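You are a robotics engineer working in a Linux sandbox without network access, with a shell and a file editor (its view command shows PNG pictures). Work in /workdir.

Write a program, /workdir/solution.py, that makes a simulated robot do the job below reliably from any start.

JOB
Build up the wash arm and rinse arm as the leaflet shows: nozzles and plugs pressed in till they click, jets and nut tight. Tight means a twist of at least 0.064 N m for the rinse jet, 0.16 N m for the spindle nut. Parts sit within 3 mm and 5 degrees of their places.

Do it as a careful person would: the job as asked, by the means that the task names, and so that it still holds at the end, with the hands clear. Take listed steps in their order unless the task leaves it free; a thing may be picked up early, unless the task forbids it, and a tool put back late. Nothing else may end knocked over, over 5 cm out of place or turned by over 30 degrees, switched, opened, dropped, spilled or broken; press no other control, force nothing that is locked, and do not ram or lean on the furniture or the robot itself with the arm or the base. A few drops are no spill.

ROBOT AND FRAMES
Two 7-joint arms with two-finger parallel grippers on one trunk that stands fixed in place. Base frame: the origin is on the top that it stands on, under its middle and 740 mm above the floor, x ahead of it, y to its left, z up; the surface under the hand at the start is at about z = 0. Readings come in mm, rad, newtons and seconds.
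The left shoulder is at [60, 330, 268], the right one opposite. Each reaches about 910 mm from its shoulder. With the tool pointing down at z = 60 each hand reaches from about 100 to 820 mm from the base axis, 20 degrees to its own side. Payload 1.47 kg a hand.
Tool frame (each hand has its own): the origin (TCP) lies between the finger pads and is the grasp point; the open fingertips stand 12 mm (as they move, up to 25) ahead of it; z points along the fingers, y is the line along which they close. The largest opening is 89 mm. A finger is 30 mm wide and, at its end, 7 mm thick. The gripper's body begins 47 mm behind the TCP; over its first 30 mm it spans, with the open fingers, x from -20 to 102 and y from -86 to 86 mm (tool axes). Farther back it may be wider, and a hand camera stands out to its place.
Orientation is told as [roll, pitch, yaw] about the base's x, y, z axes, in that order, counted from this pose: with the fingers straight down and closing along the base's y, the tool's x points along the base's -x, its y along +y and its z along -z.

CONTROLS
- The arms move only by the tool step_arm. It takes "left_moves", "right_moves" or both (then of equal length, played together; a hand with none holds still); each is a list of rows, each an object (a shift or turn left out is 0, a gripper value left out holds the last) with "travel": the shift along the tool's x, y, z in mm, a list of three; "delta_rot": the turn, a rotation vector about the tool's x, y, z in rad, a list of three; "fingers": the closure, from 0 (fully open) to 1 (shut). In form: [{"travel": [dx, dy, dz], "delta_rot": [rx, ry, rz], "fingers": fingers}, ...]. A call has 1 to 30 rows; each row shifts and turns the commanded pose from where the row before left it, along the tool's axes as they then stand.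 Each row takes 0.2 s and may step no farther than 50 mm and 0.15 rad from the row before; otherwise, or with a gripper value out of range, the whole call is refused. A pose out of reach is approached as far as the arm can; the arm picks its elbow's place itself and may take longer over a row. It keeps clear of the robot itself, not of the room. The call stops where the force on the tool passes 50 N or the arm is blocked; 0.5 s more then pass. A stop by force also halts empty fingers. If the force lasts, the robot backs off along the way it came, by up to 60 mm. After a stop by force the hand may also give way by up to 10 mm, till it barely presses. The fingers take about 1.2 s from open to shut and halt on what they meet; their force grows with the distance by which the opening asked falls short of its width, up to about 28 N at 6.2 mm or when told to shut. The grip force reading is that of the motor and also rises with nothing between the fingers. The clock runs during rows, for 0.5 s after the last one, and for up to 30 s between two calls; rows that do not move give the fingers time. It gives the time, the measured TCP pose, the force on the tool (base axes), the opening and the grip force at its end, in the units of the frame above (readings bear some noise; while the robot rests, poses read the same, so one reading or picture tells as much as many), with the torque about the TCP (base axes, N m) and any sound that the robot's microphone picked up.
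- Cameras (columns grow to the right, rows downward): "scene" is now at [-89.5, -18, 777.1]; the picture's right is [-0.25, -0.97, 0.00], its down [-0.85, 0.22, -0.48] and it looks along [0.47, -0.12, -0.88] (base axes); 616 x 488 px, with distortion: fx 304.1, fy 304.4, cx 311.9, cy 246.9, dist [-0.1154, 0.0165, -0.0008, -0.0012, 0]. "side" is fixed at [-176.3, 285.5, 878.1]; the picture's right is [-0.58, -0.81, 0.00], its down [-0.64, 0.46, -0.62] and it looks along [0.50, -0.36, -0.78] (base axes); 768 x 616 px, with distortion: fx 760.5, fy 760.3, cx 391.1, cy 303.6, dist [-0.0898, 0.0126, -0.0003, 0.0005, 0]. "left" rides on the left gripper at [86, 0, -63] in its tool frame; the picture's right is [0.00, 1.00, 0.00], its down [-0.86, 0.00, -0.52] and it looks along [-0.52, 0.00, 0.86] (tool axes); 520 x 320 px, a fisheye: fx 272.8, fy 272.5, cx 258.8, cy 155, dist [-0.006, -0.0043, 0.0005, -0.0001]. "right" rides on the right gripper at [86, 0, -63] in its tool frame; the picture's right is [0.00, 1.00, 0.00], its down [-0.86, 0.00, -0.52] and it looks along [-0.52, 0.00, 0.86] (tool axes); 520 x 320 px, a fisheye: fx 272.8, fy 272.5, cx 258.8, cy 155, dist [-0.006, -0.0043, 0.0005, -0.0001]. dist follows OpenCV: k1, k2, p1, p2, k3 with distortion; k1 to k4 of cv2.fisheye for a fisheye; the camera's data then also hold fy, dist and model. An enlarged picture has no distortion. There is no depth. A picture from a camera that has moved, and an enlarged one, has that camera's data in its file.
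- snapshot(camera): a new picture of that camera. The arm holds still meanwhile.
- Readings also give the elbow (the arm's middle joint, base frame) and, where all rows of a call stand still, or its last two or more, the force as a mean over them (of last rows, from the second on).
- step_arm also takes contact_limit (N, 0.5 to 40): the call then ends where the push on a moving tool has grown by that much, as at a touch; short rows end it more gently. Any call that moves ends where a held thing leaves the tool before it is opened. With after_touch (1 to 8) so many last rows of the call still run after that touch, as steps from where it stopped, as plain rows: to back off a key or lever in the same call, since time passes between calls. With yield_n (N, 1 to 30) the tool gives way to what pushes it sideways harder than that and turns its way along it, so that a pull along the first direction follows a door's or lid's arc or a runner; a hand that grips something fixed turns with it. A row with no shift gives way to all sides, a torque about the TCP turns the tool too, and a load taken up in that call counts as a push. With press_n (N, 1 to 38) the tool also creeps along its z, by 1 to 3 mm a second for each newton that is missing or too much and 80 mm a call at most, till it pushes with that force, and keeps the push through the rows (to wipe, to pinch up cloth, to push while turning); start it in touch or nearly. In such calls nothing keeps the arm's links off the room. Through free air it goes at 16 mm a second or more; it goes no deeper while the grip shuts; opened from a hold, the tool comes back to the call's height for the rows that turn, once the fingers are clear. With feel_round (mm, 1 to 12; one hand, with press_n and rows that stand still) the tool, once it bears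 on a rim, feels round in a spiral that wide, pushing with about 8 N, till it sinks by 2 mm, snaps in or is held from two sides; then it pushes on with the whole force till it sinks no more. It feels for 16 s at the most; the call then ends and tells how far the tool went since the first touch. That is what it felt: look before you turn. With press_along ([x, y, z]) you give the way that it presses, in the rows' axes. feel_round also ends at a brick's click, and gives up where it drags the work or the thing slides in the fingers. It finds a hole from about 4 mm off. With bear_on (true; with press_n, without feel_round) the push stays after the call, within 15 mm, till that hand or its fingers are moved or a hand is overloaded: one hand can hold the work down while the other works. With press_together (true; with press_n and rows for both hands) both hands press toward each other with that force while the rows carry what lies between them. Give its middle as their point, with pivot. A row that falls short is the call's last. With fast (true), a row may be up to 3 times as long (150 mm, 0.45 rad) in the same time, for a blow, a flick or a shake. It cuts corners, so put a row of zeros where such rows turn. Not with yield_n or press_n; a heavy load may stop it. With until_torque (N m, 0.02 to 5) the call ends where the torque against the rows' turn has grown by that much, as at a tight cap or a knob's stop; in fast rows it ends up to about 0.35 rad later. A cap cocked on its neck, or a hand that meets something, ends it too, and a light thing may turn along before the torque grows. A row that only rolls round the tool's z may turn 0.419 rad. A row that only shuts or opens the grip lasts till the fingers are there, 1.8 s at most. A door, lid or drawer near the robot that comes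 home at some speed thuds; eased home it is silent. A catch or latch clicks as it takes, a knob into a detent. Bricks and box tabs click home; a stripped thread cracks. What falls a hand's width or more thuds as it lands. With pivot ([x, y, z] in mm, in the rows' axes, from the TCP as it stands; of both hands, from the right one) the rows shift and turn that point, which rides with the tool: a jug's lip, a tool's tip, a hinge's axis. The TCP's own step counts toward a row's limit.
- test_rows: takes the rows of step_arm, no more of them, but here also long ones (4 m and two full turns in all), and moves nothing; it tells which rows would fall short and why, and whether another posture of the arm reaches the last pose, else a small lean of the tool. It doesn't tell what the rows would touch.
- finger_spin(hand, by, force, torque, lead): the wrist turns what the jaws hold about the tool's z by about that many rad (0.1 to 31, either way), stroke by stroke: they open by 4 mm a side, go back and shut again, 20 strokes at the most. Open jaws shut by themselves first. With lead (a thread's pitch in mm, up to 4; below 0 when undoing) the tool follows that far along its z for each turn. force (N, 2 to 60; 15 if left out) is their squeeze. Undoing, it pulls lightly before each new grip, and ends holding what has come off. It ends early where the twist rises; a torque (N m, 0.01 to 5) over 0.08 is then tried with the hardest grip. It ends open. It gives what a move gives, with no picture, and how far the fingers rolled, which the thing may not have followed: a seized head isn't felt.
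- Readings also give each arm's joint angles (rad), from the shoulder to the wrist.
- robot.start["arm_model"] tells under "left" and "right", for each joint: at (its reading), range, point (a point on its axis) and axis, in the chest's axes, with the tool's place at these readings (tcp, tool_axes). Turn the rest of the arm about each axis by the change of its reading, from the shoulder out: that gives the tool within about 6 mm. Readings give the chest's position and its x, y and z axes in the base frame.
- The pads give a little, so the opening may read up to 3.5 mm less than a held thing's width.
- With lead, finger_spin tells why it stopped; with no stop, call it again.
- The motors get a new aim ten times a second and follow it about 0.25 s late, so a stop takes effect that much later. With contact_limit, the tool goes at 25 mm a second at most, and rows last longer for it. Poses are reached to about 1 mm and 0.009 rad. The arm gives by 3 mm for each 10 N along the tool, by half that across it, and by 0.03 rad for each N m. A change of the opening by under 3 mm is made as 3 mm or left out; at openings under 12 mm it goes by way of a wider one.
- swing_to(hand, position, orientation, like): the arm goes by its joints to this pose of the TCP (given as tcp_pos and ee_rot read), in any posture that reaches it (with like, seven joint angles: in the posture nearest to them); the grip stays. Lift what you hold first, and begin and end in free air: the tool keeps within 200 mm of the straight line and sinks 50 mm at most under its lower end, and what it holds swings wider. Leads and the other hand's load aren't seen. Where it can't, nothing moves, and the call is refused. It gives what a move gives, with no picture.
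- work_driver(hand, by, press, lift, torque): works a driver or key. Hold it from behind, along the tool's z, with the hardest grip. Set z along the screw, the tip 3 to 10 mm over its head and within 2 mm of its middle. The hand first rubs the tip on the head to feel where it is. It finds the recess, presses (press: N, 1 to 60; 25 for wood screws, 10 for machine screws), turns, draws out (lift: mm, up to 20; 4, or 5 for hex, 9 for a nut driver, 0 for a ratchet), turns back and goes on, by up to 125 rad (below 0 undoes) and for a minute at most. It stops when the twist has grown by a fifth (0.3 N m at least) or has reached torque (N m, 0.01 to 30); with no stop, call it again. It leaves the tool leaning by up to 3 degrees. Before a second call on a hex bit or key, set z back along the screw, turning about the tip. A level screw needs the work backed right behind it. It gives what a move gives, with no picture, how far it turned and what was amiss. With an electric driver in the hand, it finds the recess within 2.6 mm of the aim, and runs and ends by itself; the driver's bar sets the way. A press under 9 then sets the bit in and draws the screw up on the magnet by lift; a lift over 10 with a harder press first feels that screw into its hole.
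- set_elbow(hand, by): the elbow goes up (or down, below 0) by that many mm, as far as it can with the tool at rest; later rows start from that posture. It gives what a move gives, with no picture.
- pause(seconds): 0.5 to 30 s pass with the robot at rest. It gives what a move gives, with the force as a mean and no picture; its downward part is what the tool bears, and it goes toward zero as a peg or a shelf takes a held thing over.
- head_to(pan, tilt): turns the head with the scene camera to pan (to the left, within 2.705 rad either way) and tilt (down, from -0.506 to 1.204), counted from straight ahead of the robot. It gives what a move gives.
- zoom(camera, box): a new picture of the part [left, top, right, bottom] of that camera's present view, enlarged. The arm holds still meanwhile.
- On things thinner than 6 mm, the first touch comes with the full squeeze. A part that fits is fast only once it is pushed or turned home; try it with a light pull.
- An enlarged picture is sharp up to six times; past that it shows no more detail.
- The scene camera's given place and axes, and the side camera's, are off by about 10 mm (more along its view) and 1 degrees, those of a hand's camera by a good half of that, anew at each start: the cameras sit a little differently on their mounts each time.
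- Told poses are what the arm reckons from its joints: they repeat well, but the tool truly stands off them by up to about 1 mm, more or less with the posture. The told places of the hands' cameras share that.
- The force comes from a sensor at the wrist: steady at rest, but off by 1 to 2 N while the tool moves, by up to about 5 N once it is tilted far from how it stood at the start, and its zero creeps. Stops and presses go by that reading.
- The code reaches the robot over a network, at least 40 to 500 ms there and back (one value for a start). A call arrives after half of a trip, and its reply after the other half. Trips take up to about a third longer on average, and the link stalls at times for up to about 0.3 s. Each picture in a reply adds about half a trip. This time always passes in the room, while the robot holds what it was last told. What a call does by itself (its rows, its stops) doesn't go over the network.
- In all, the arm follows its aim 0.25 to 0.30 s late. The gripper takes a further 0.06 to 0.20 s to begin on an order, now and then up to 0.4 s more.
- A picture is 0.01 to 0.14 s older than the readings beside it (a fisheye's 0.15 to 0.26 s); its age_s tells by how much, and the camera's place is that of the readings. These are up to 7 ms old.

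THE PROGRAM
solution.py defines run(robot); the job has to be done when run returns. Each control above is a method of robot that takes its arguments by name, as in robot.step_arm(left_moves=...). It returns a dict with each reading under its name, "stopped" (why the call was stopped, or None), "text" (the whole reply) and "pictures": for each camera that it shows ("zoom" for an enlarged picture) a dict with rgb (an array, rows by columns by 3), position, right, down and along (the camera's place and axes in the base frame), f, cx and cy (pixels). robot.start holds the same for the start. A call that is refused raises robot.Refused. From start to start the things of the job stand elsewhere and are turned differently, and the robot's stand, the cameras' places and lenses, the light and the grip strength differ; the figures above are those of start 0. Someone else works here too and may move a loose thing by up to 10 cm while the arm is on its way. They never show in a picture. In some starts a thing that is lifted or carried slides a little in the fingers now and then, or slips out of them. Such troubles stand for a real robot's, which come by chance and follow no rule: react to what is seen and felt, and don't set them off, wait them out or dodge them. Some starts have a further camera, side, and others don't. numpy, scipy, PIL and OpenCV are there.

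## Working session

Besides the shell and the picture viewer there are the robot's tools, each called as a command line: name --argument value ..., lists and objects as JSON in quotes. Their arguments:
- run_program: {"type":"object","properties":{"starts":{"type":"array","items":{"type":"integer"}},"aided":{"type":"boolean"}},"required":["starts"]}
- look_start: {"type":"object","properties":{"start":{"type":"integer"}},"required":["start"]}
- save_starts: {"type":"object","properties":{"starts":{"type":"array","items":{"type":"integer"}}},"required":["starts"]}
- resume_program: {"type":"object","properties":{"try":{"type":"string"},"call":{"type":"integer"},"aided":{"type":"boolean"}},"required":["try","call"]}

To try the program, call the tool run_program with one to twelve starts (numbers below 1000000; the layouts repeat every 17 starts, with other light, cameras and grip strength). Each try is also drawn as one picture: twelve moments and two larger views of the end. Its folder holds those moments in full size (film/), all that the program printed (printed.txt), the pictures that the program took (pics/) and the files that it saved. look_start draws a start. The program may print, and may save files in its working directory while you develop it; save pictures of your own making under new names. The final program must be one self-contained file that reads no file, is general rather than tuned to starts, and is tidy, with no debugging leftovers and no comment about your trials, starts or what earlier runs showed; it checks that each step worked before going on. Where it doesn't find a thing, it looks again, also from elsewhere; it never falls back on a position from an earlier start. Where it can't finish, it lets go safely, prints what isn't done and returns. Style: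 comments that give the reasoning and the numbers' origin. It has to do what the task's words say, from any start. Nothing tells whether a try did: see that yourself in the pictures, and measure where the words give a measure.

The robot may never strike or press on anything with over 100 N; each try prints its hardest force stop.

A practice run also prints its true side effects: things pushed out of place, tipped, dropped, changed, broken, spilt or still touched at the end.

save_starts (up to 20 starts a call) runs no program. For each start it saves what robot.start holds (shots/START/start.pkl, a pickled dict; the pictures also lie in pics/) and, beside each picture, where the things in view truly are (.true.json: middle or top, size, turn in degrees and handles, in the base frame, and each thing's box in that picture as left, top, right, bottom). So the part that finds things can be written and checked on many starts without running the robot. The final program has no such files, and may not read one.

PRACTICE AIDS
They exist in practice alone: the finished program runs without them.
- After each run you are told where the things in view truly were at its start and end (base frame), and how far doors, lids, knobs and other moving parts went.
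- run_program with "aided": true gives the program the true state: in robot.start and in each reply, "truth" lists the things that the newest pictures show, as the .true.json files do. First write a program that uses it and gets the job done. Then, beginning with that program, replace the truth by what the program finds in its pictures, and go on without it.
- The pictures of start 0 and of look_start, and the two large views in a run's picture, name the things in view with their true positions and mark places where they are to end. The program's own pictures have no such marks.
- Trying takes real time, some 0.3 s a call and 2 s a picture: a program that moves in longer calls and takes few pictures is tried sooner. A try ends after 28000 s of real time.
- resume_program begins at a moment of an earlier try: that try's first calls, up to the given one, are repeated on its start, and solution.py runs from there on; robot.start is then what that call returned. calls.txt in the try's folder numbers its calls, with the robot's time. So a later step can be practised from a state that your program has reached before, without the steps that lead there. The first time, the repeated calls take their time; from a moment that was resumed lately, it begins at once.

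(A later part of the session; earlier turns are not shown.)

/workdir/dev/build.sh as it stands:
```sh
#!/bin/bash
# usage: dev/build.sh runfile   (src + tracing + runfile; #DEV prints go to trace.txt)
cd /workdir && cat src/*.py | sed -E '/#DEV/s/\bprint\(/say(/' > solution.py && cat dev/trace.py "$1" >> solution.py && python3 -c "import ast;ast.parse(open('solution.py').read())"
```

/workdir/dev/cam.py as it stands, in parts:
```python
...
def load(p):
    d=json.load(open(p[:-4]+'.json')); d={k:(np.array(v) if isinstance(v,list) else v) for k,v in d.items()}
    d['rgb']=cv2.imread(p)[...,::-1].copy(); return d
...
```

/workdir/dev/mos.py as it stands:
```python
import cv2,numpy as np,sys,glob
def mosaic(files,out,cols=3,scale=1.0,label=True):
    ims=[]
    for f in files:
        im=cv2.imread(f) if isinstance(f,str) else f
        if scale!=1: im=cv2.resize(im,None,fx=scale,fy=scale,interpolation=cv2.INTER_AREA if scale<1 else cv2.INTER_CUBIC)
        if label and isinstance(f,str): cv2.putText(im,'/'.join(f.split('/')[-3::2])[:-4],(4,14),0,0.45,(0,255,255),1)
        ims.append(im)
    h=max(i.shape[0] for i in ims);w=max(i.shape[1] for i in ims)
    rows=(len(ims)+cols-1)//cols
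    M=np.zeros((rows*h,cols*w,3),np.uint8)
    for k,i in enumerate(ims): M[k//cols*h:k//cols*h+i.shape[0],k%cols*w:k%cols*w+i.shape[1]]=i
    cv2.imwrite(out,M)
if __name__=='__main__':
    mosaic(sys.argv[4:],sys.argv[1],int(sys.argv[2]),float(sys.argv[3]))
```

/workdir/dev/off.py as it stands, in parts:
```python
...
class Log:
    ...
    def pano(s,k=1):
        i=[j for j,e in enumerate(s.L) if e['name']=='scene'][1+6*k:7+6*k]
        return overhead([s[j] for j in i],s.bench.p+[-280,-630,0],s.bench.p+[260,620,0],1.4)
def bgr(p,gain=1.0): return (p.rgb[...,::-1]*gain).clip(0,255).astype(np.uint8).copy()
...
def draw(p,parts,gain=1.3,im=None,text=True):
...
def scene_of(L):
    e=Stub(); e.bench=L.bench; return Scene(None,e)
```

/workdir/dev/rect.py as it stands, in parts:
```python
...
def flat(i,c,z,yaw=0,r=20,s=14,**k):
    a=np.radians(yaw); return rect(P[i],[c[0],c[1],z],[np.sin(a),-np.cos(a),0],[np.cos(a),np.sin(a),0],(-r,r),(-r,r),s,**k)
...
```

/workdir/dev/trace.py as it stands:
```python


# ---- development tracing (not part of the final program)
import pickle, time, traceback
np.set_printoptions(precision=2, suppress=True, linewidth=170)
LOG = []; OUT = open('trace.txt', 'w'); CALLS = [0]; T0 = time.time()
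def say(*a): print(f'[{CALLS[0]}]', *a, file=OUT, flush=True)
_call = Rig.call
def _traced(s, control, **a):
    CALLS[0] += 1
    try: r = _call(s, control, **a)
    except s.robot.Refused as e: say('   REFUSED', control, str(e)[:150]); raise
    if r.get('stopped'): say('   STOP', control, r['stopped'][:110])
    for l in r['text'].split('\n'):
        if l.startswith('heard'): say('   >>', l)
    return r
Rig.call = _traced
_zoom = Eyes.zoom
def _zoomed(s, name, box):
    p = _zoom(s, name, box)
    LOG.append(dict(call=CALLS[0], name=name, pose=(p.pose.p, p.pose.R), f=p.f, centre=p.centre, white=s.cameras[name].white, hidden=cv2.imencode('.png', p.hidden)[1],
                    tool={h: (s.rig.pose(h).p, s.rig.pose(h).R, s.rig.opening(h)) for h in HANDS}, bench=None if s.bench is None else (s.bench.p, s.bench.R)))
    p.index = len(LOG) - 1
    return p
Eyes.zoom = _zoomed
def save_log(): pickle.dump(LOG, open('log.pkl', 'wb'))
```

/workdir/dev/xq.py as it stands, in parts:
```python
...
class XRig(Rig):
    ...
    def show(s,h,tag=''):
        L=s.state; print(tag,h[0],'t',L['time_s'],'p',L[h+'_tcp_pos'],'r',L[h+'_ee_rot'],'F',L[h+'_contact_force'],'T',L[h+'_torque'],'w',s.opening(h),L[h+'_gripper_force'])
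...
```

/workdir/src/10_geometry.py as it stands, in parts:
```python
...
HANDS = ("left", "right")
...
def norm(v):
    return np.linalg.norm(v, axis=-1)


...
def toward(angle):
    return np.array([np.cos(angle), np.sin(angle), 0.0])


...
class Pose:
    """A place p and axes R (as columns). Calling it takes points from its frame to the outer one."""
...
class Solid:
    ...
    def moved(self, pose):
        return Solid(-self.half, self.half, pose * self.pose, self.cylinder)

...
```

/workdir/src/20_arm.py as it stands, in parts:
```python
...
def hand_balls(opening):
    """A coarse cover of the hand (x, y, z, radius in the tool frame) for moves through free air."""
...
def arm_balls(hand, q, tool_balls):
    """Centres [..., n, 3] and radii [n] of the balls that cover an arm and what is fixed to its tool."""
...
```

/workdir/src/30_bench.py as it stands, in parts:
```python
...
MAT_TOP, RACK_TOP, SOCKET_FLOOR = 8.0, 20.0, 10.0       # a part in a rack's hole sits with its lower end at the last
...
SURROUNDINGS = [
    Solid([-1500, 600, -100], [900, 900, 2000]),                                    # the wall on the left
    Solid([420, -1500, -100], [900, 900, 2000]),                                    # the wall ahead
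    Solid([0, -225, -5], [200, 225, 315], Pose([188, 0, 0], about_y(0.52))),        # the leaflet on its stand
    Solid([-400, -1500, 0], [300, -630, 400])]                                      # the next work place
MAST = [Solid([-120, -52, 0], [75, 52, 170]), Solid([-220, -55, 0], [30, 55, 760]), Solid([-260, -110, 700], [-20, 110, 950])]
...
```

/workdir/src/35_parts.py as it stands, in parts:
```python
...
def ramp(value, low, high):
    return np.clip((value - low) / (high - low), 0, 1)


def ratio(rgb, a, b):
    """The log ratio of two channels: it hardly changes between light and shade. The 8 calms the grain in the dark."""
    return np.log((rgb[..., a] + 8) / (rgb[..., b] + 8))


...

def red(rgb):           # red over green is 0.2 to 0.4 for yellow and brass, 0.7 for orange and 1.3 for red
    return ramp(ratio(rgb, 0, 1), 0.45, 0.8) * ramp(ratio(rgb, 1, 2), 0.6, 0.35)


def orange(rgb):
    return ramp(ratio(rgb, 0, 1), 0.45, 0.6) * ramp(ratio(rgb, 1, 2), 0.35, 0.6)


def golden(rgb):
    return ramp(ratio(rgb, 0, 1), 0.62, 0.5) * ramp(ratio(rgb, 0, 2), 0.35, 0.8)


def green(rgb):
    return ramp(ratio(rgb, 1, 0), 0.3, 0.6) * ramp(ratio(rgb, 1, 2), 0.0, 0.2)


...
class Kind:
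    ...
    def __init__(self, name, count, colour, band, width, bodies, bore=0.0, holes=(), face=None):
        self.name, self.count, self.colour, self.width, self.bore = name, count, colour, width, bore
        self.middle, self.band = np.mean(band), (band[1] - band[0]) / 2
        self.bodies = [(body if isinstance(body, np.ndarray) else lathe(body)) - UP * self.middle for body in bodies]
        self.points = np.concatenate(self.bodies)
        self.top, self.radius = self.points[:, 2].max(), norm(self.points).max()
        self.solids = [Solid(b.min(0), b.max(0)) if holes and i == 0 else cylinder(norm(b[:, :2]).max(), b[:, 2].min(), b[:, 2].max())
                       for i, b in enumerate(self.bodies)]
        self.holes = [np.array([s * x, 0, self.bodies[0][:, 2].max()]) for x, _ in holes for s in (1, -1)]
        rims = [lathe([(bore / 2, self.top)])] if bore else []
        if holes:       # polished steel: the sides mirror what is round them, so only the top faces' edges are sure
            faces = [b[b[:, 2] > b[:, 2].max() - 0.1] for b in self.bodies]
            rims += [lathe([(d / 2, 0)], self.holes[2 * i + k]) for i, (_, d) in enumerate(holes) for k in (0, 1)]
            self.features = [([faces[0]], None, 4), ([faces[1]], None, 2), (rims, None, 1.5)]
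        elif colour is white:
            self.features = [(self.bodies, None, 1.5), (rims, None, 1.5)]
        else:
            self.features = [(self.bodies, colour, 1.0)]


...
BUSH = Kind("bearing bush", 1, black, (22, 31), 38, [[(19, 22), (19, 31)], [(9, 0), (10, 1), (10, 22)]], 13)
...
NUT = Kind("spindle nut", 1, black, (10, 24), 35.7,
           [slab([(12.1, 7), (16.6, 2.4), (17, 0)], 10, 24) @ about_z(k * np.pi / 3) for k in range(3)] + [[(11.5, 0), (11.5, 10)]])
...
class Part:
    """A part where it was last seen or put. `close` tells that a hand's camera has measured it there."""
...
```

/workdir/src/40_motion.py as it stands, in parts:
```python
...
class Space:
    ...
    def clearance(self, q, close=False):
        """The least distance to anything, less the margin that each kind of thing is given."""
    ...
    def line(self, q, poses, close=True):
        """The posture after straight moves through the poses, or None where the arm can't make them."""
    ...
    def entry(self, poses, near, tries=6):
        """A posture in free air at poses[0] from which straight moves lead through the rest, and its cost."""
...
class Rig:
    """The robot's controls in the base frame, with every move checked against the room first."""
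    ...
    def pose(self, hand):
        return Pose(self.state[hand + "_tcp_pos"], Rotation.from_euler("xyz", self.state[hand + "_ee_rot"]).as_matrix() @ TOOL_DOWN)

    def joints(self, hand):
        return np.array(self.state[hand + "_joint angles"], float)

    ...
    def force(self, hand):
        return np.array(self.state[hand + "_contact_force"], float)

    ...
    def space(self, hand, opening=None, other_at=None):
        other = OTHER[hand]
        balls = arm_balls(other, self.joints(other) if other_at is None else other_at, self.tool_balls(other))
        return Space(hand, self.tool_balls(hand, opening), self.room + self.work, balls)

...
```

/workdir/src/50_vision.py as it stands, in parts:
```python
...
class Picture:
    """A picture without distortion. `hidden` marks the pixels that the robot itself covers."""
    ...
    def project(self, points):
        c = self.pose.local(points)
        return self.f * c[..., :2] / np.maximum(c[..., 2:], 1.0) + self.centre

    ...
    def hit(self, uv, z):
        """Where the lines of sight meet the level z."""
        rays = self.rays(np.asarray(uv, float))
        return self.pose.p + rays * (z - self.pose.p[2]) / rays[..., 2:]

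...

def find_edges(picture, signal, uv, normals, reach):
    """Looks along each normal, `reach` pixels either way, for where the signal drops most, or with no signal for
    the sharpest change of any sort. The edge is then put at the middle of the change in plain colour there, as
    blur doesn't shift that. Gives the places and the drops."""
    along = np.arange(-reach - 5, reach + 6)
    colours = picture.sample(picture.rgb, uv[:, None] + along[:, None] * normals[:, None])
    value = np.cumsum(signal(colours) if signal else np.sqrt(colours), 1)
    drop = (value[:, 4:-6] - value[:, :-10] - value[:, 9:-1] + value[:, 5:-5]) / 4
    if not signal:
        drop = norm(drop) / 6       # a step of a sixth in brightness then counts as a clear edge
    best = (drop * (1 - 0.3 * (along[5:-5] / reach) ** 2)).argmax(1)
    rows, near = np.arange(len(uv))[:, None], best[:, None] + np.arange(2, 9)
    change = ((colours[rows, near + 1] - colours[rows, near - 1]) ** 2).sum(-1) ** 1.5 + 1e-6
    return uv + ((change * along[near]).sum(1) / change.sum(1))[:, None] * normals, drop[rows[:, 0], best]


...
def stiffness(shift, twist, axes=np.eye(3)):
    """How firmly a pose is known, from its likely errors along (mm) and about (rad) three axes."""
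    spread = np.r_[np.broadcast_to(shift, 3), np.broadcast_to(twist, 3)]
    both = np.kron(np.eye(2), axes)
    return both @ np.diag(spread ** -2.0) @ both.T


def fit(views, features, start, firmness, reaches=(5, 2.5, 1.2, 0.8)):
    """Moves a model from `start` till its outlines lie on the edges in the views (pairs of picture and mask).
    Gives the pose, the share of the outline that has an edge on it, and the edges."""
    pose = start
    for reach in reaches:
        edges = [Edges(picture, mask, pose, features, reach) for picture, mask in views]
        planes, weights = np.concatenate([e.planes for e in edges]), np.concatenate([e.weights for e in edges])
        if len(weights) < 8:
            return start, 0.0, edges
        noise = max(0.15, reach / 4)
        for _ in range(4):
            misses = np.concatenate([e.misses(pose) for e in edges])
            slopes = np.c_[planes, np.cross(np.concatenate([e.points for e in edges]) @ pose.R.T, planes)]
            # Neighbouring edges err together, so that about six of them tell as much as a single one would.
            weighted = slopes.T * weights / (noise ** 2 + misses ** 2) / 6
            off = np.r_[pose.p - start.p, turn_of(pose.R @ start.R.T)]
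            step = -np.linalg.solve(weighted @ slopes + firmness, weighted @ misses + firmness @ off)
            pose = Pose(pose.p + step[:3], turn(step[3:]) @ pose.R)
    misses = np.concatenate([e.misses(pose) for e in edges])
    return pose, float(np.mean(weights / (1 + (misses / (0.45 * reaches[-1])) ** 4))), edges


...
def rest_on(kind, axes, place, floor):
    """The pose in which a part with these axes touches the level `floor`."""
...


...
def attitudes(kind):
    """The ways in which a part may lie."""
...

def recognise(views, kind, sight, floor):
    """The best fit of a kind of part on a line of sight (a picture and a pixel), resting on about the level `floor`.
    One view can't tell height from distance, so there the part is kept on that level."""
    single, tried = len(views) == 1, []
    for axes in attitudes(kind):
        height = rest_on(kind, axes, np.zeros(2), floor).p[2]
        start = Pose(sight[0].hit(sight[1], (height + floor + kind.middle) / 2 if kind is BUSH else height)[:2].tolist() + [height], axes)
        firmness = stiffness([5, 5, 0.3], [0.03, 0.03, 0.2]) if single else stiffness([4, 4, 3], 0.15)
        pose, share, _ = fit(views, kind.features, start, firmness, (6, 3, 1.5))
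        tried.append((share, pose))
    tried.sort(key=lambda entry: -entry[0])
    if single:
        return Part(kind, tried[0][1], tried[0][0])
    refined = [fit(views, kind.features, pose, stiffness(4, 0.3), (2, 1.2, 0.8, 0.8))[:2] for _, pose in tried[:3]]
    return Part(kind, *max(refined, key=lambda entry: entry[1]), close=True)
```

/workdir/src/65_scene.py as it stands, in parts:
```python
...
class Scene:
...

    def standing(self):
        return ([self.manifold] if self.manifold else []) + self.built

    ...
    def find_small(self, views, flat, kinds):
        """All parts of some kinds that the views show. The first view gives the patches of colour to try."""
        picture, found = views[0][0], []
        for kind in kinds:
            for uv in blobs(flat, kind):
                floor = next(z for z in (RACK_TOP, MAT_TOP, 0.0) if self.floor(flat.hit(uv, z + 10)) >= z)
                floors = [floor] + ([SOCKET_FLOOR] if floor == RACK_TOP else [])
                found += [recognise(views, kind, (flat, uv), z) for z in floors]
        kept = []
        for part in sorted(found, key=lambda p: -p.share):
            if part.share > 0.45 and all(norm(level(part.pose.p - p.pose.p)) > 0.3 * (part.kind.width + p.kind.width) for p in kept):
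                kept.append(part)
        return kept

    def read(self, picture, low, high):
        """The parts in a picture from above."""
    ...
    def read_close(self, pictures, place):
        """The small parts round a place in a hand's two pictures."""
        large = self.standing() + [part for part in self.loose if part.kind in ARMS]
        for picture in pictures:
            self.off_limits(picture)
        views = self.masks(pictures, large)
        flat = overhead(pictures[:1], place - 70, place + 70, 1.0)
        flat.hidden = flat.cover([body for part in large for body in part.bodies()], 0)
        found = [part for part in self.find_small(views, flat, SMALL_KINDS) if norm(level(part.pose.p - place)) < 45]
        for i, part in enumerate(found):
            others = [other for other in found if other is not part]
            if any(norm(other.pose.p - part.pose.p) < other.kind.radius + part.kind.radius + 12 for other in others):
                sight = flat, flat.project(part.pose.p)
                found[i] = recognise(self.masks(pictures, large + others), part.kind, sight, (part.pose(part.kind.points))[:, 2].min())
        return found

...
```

View /tmp/b.png

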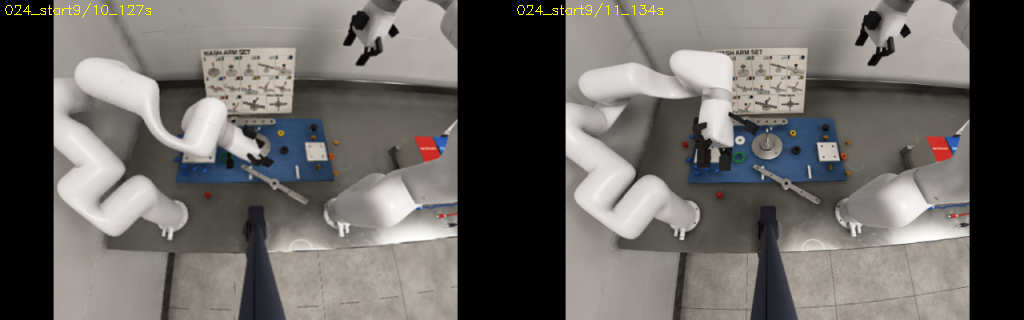

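```bash
cd /workdir && python3 - <<'E'
p='dev/trace.py'; s=open(p).read()
s=s.replace("""    if r.get('stopped'): say('   STOP', control, r['stopped'][:110])
""","""    if r.get('stopped'): say('   STOP', control, r['stopped'][:110])
    if control == 'swing_to':
        off = np.abs(s.joints(a['hand']) - a['like']).max()
        if off > 0.08 or r.get('stopped'): say('   swing off', a['hand'], q0[a['hand']], '->', np.array(a['like']), 'got', s.joints(a['hand']))
""").replace("    CALLS[0] += 1\n","    CALLS[0] += 1; q0 = {h: s.joints(h) for h in HANDS}\n")
open(p,'w').write(s)
E
cat > /tmp/r.py <<'E'
def run(robot):
    rig=Rig(robot); q=rig.joints('left'); print(q, rig.pose('left').p, rig.force('left'), robot.start['text'][:200])
    c,r=arm_balls('left',q,hand_balls(88)); print((c[:,1]+r).round())
    rig.room=MAST+[s.moved(Pose([370,0,0])) for s in SURROUNDINGS]; print(rig.space('left').clearance(q))
    robot.head_to(pan=1.3,tilt=0.6); robot.snapshot(camera='scene')
E
dev/build.sh /tmp/r.py
```

```text
(no output)
```

resume_program --try "024_start9" --call 121

```text
start 9: the program ran to its end; ended at 136 s after 2 calls; force stops 0; side effects: none; picture: runs/025_start9/film.png
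truly, at the start (base frame, mm): arm manifold middle [370.0, 0.0, 77.0], turned -90.0 degrees; seal ring middle [315.0, 125.0, 12.0], turned 90.0 degrees; thrust washer middle [405.0, 125.0, 12.0], turned 90.0 degrees; wash arm middle [495.0, 100.0, 29.0], turned -90.0 degrees; bearing bush middle [337.0, -129.0, 24.0], turned 45.0 degrees; spacer sleeve middle [437.0, -122.0, 16.0], turned -107.0 degrees; rinse arm middle [186.0, -75.0, 18.0], turned -120.0 degrees; top washer middle [316.0, -345.0, 10.0], turned 43.0 degrees; wash nozzle middle [272.0, 307.0, 19.0], turned -131.0 degrees; wash nozzle middle [433.0, 355.0, 11.0], turned -47.0 degrees; wash nozzle middle [258.0, 260.0, 18.0], turned 25.0 degrees; wash nozzle middle [249.0, 216.0, 19.0], turned 39.0 degrees; wash nozzle middle [233.0, 299.0, 19.0], turned -93.0 degrees; wash nozzle middle [307.0, 354.0, 10.0], turned 38.0 degrees; end plug middle [384.0, 379.0, 13.0], turned 60.0 degrees; end plug middle [144.0, 195.0, 13.0], turned -104.0 degrees
truly, at the end (base frame, mm): arm manifold middle [370.0, 0.0, 77.0], turned -90.0 degrees; seal ring middle [315.0, 125.0, 12.0], turned 90.0 degrees; thrust washer middle [405.0, 125.0, 12.0], turned 90.0 degrees; wash arm middle [495.0, 100.0, 29.0], turned -90.0 degrees; bearing bush middle [337.0, -129.0, 24.0], turned 45.0 degrees; spacer sleeve middle [437.0, -122.0, 16.0], turned -107.0 degrees; rinse arm middle [186.0, -75.0, 18.0], turned -120.0 degrees; top washer middle [316.0, -345.0, 10.0], turned 43.0 degrees; wash nozzle middle [272.0, 307.0, 19.0], turned -131.0 degrees; wash nozzle middle [433.0, 355.0, 11.0], turned -47.0 degrees; wash nozzle middle [258.0, 260.0, 18.0], turned 25.0 degrees; wash nozzle middle [249.0, 216.0, 19.0],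 turned 39.0 degrees; wash nozzle middle [233.0, 299.0, 19.0], turned -93.0 degrees; wash nozzle middle [307.0, 354.0, 10.0], turned 38.0 degrees; end plug middle [384.0, 379.0, 13.0], turned 60.0 degrees; end plug middle [144.0, 195.0, 13.0], turned -104.0 degrees
[ 2.11 -1.21 -1.13  2.39  0.21  1.69 -0.3 ] [114.1 126.7 349.5] [-0.9  0.5  0.7] time_s: 134.0
left_tcp_pos: [114.1, 126.7, 349.5]
left_ee_rot: [1.206, 0.25, 1.475]
left_contact_force: [-0.9, 0.5, 0.7]
left_torque: [-0.05, -0.16, 0.11]
left_gripper_width: 88.9
left_gripper_force: 
[392. 385. 382. 382. 366. 392. 426. 473. 515. 496. 530. 569. 586. 584. 594. 551. 512. 511. 454. 405. 363. 325. 278. 246. 248. 208. 172. 170. 168. 174. 197.  65.  95.
 169. 159. 165. 173. 158. 134. 136. 136.]
-9.42327745775492
```

```bash
cd /workdir
python3 - <<'E'
p='/workdir/src/35_parts.py'; s=open(p).read()
a=s.index('def red(rgb)'); b=s.index('def green(')
s=s[:a]+'''def red(rgb):           # red over green is 0.2 to 0.4 for yellow and brass, 0.7 for orange and 1.3 for red
    return ramp(ratio(rgb, 0, 1), 0.45, 0.8) * ramp(ratio(rgb, 1, 2), 0.6, 0.35)


def orange(rgb):
    return ramp(ratio(rgb, 0, 1), 0.45, 0.6) * ramp(ratio(rgb, 1, 2), 0.2, 0.5)


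def golden(rgb):        # brass turns olive where it mirrors the mat
    return ramp(np.abs(ratio(rgb, 0, 1) - 0.1), 0.52, 0.4) * ramp(ratio(rgb, 1, 2), 0.1, 0.45) * ramp(ratio(rgb, 0, 2), -0.1, 0.2)


'''+s[b:]
s=s.replace('''            self.features = [(self.bodies, colour, 1.0)]
''','''            self.features = [(self.bodies, colour, 1.0)]
''')
open(p,'w').write(s)
p='/workdir/src/50_vision.py'; s=open(p).read()
a=s.index('    value = np.cumsum(signal(colours) if'); b=s.index('    best = (drop * (1 - 0.3')
s=s[:a]+'''    inner, outer = both_sides(np.sqrt(colours))
    drop = norm(inner - outer) / 6      # a step of a sixth in brightness then counts as a clear edge
    if signal:                          # shadows and mirror images on the table have a part's colour too, but are blurred
        inner, outer = both_sides(signal(colours))
        drop = np.sqrt(np.minimum(drop, 1.2)) * (inner - 0.7 * outer)
'''+s[b:]
s=s.replace('''def find_edges(''','''def both_sides(profiles):
    """The means over the four pixels before and the four after each place along profiles."""
    sums = np.cumsum(profiles, 1) / 4
    return sums[:, 4:-6] - sums[:, :-10], sums[:, 9:-1] - sums[:, 5:-5]


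def find_edges(''')
s=s.replace("(misses / (0.45 * reaches[-1])) ** 4","(misses / (0.3 + 0.3 * reaches[-1])) ** 4")
a=s.index('def recognise(')
s=s[:a]+'''def recognise(views, kind, sight, floors):
    """The best fit of a kind of part on a line of sight (a picture and a pixel). It is first tried in each way that it
    can rest on one of the levels `floors`. With two views it is then let free, as it may lean on something."""
    def firmness(height, tilt, axes):
        lying = abs(axes[2, 2]) < 0.9
        return stiffness([4, 4, height], [tilt, tilt, 0.25 if lying or kind is NUT else tilt])

    def best(entries, count=1):
        return sorted(entries, key=lambda entry: -entry[1])[:count]

    resting = []
    for axes in attitudes(kind):
        for floor in floors:
            height = rest_on(kind, axes, np.zeros(2), floor).p[2]
            bulk = height - axes[2, 2] * (5 if kind is BUSH else 0)
            start = Pose([*sight[0].hit(sight[1], bulk)[:2], height], axes)
            resting.append((*fit(views, kind.features, start, firmness(0.05, 0.002, axes), (5, 2.5, 1.5))[:2], height))
    if len(views) == 1:
        return Part(kind, *best(resting)[0][:2])
    # The arm's own reckoning is off by up to 1 mm, so the height is not held quite fast.
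    pose, share = best([fit(views, kind.features, pose, firmness(0.12, 0.002, pose.R), (1.5, 1, 0.8, 0.8))[:2]
                        for pose, _, _ in best(resting, 3)])[0]
    leaning = best([fit(views, kind.features, pose, stiffness(3, 0.2), (4, 3, 2, 1.2, 0.8, 0.8))[:2]
                    for pose, _, _ in best(resting, 5)])[0]
    if leaning[1] > share + 0.25 * (1.05 - share):
        pose, share = leaning
    return Part(kind, pose, share, close=True)
'''
open(p,'w').write(s)
p='/workdir/src/65_scene.py'; s=open(p).read()
s=s.replace('''                floor = next(z for z in (RACK_TOP, MAT_TOP, 0.0) if self.floor(flat.hit(uv, z + 10)) >= z)
                floors = [floor] + ([SOCKET_FLOOR] if floor == RACK_TOP else [])
                found += [recognise(views, kind, (flat, uv), z) for z in floors]
''','''                found.append(recognise(views, kind, (flat, uv), self.floors(flat.hit(uv, 22))))
''')
s=s.replace("(part.pose(part.kind.points))[:, 2].min())","self.floors(part.pose.p))")
s=s.replace('''    def standing(self):''','''    def floors(self, point):
        """The levels that a part seen about here may rest on."""
        levels = {self.floor(point + 7 * toward(a)) for a in np.arange(4) * np.pi / 2}
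        return sorted(levels | ({SOCKET_FLOOR} if RACK_TOP in levels else set()))

    def standing(self):''')
s=s.replace("if part.share > 0.45 and all(","if part.share > 0.35 and all(")
open(p,'w').write(s)
E
python3 dev/ev.py '024*'
```

```text
024_start0 head: {} [0.62, 0.87, 0.63] min 0.57
    nozzle[417.7 269.1   9.2] t90 a-90 s0.89 true wash nozzle [418.0, 273.0, 11.0] 90
    bush[231.4  37.8  34.3] t0 a-0 s0.64 true bearing bush [232.0, 39.0, 24.0] 0
    plug[193.3  95.8  14.3] t169 a-178 s0.83 true end plug [192.0, 98.0, 13.0] 0
    nut[ 491.6 -344.6   25. ] t0 a13 s0.56
    jet[ 407.5 -385.5   20.3] t7 a-3 s0.64
    jet[ 270.  -387.1   20.8] t9 a-6 s0.70
    jet[ 176.9 -336.3   13. ] t4 a-1 s0.76
   median err [-0.24 -1.15 -0.51  0.01] mad [0.37 1.15 0.56 0.01]
024_start14 head: {} [0.64, 0.87, 0.71] min 0.54
    plug[306.9 386.6   8.5] t180 a180 s0.61 true end plug [307.0, 387.0, 13.0] 180
    nozzle[390.4 156.2  18.4] t90 a176 s0.89 true wash nozzle [393.0, 158.0, 19.0] 90
    jet[ 422.8 -171.2   22.7] t0 a-0 s0.55
    bush[ 314.5 -124.4   34.5] t0 a0 s0.61 true bearing bush [315.0, -125.0, 24.0] 0
   median err [-0.09 -0.42 -0.1   0.01] mad [0.25 0.5  0.43 0.01]
024_start3 head: {} [0.67, 0.88, 0.78] min 0.62
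    nozzle[364.7 196.2  25.8] t0 a-0 s0.65 true wash nozzle [365.0, 197.0, 23.0] 0
    nozzle[310.  300.1  25.7] t0 a-0 s0.64 true wash nozzle [310.0, 300.0, 23.0] 0
    nut[ 476.3 -292.2   25.1] t0 a43 s0.50
    jet[ 407.7 -400.6   11.7] t164 a177 s0.82
    jet[ 212.8 -246.3   21.4] t4 a-1 s0.76
    jet[ 310.3 -189.2   20.9] t166 a174 s0.81
   median err [-0.08 -0.39 -0.03  0.01] mad [0.09 0.56 0.31 0.01]
024_start6 head: {'nuts': -1} [0.64, 0.88, 0.83] min 0.36
   none at [175.26   3.48  26.51]
    nut[ 498.7 -329.7   25.1] t0 a60 s0.53
   median err [-0.23  0.4  -0.07  0.01] mad [0.29 0.4  0.4  0.01]
024_start9 head: {} [0.64, 0.88, 0.73] min 0.41
   none at [383.59 378.73  17.48]
   median err [ 0.17 -0.47 -0.58 -0.  ] mad [0.31 0.47 0.58 0.01]
```

```bash
cd /workdir && cat > dev/show.py <<'E'
# python3 dev/show.py run x y [run x y ...] : overlay of the close fit nearest to a place
exec(open('/workdir/dev/off.py').read())
ims=[]; A=sys.argv[1:]
for run,x,y in zip(A[::3],A[1::3],A[2::3]):
    L=Log(run); S=scene_of(L); R=S.read(L.pano(),L.bench.p+[-280,-630,0],L.bench.p+[260,620,0]); S.manifold=R[0]; S.loose=R[1:]
    _,place,i=min(pickle.load(open(L.dir+'/notes.pkl','rb')),key=lambda n:norm(n[1][:2]-[float(x),float(y)]))
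    P=[L[i],L[i+1]]; F=S.read_close(P,place); print(F)
    for q in P:
        u,v=q.project(place).astype(int).clip(115,405); im=cv2.resize(bgr(q,1.6)[v-115:v+115,u-115:u+115],None,fx=2,fy=2,interpolation=cv2.INTER_CUBIC)
        z=Picture(im.astype(np.float32),q.pose,q.f*2,(q.centre-[u-115,v-115])*2+0.5); ims.append(draw(z,F,im=im,text=False))
mosaic(ims,'/tmp/a.png',4)
E
python3 dev/show.py 024_start0 270 -387 024_start0 232 39 024_start3 407 -400 024_start6 175 3 024_start9 383 378 024_start0 192 98
```

```text
[jet[ 270.  -387.1   20.8] t9 a-6 s0.70]
[bush[231.4  37.8  34.3] t0 a-0 s0.64]
[top[ 378.3 -388.1   -0.7] t18 a-0 s0.84, jet[ 407.7 -400.6   11.7] t164 a177 s0.82]
[]
[]
[plug[193.3  95.8  14.3] t169 a-178 s0.83]
```

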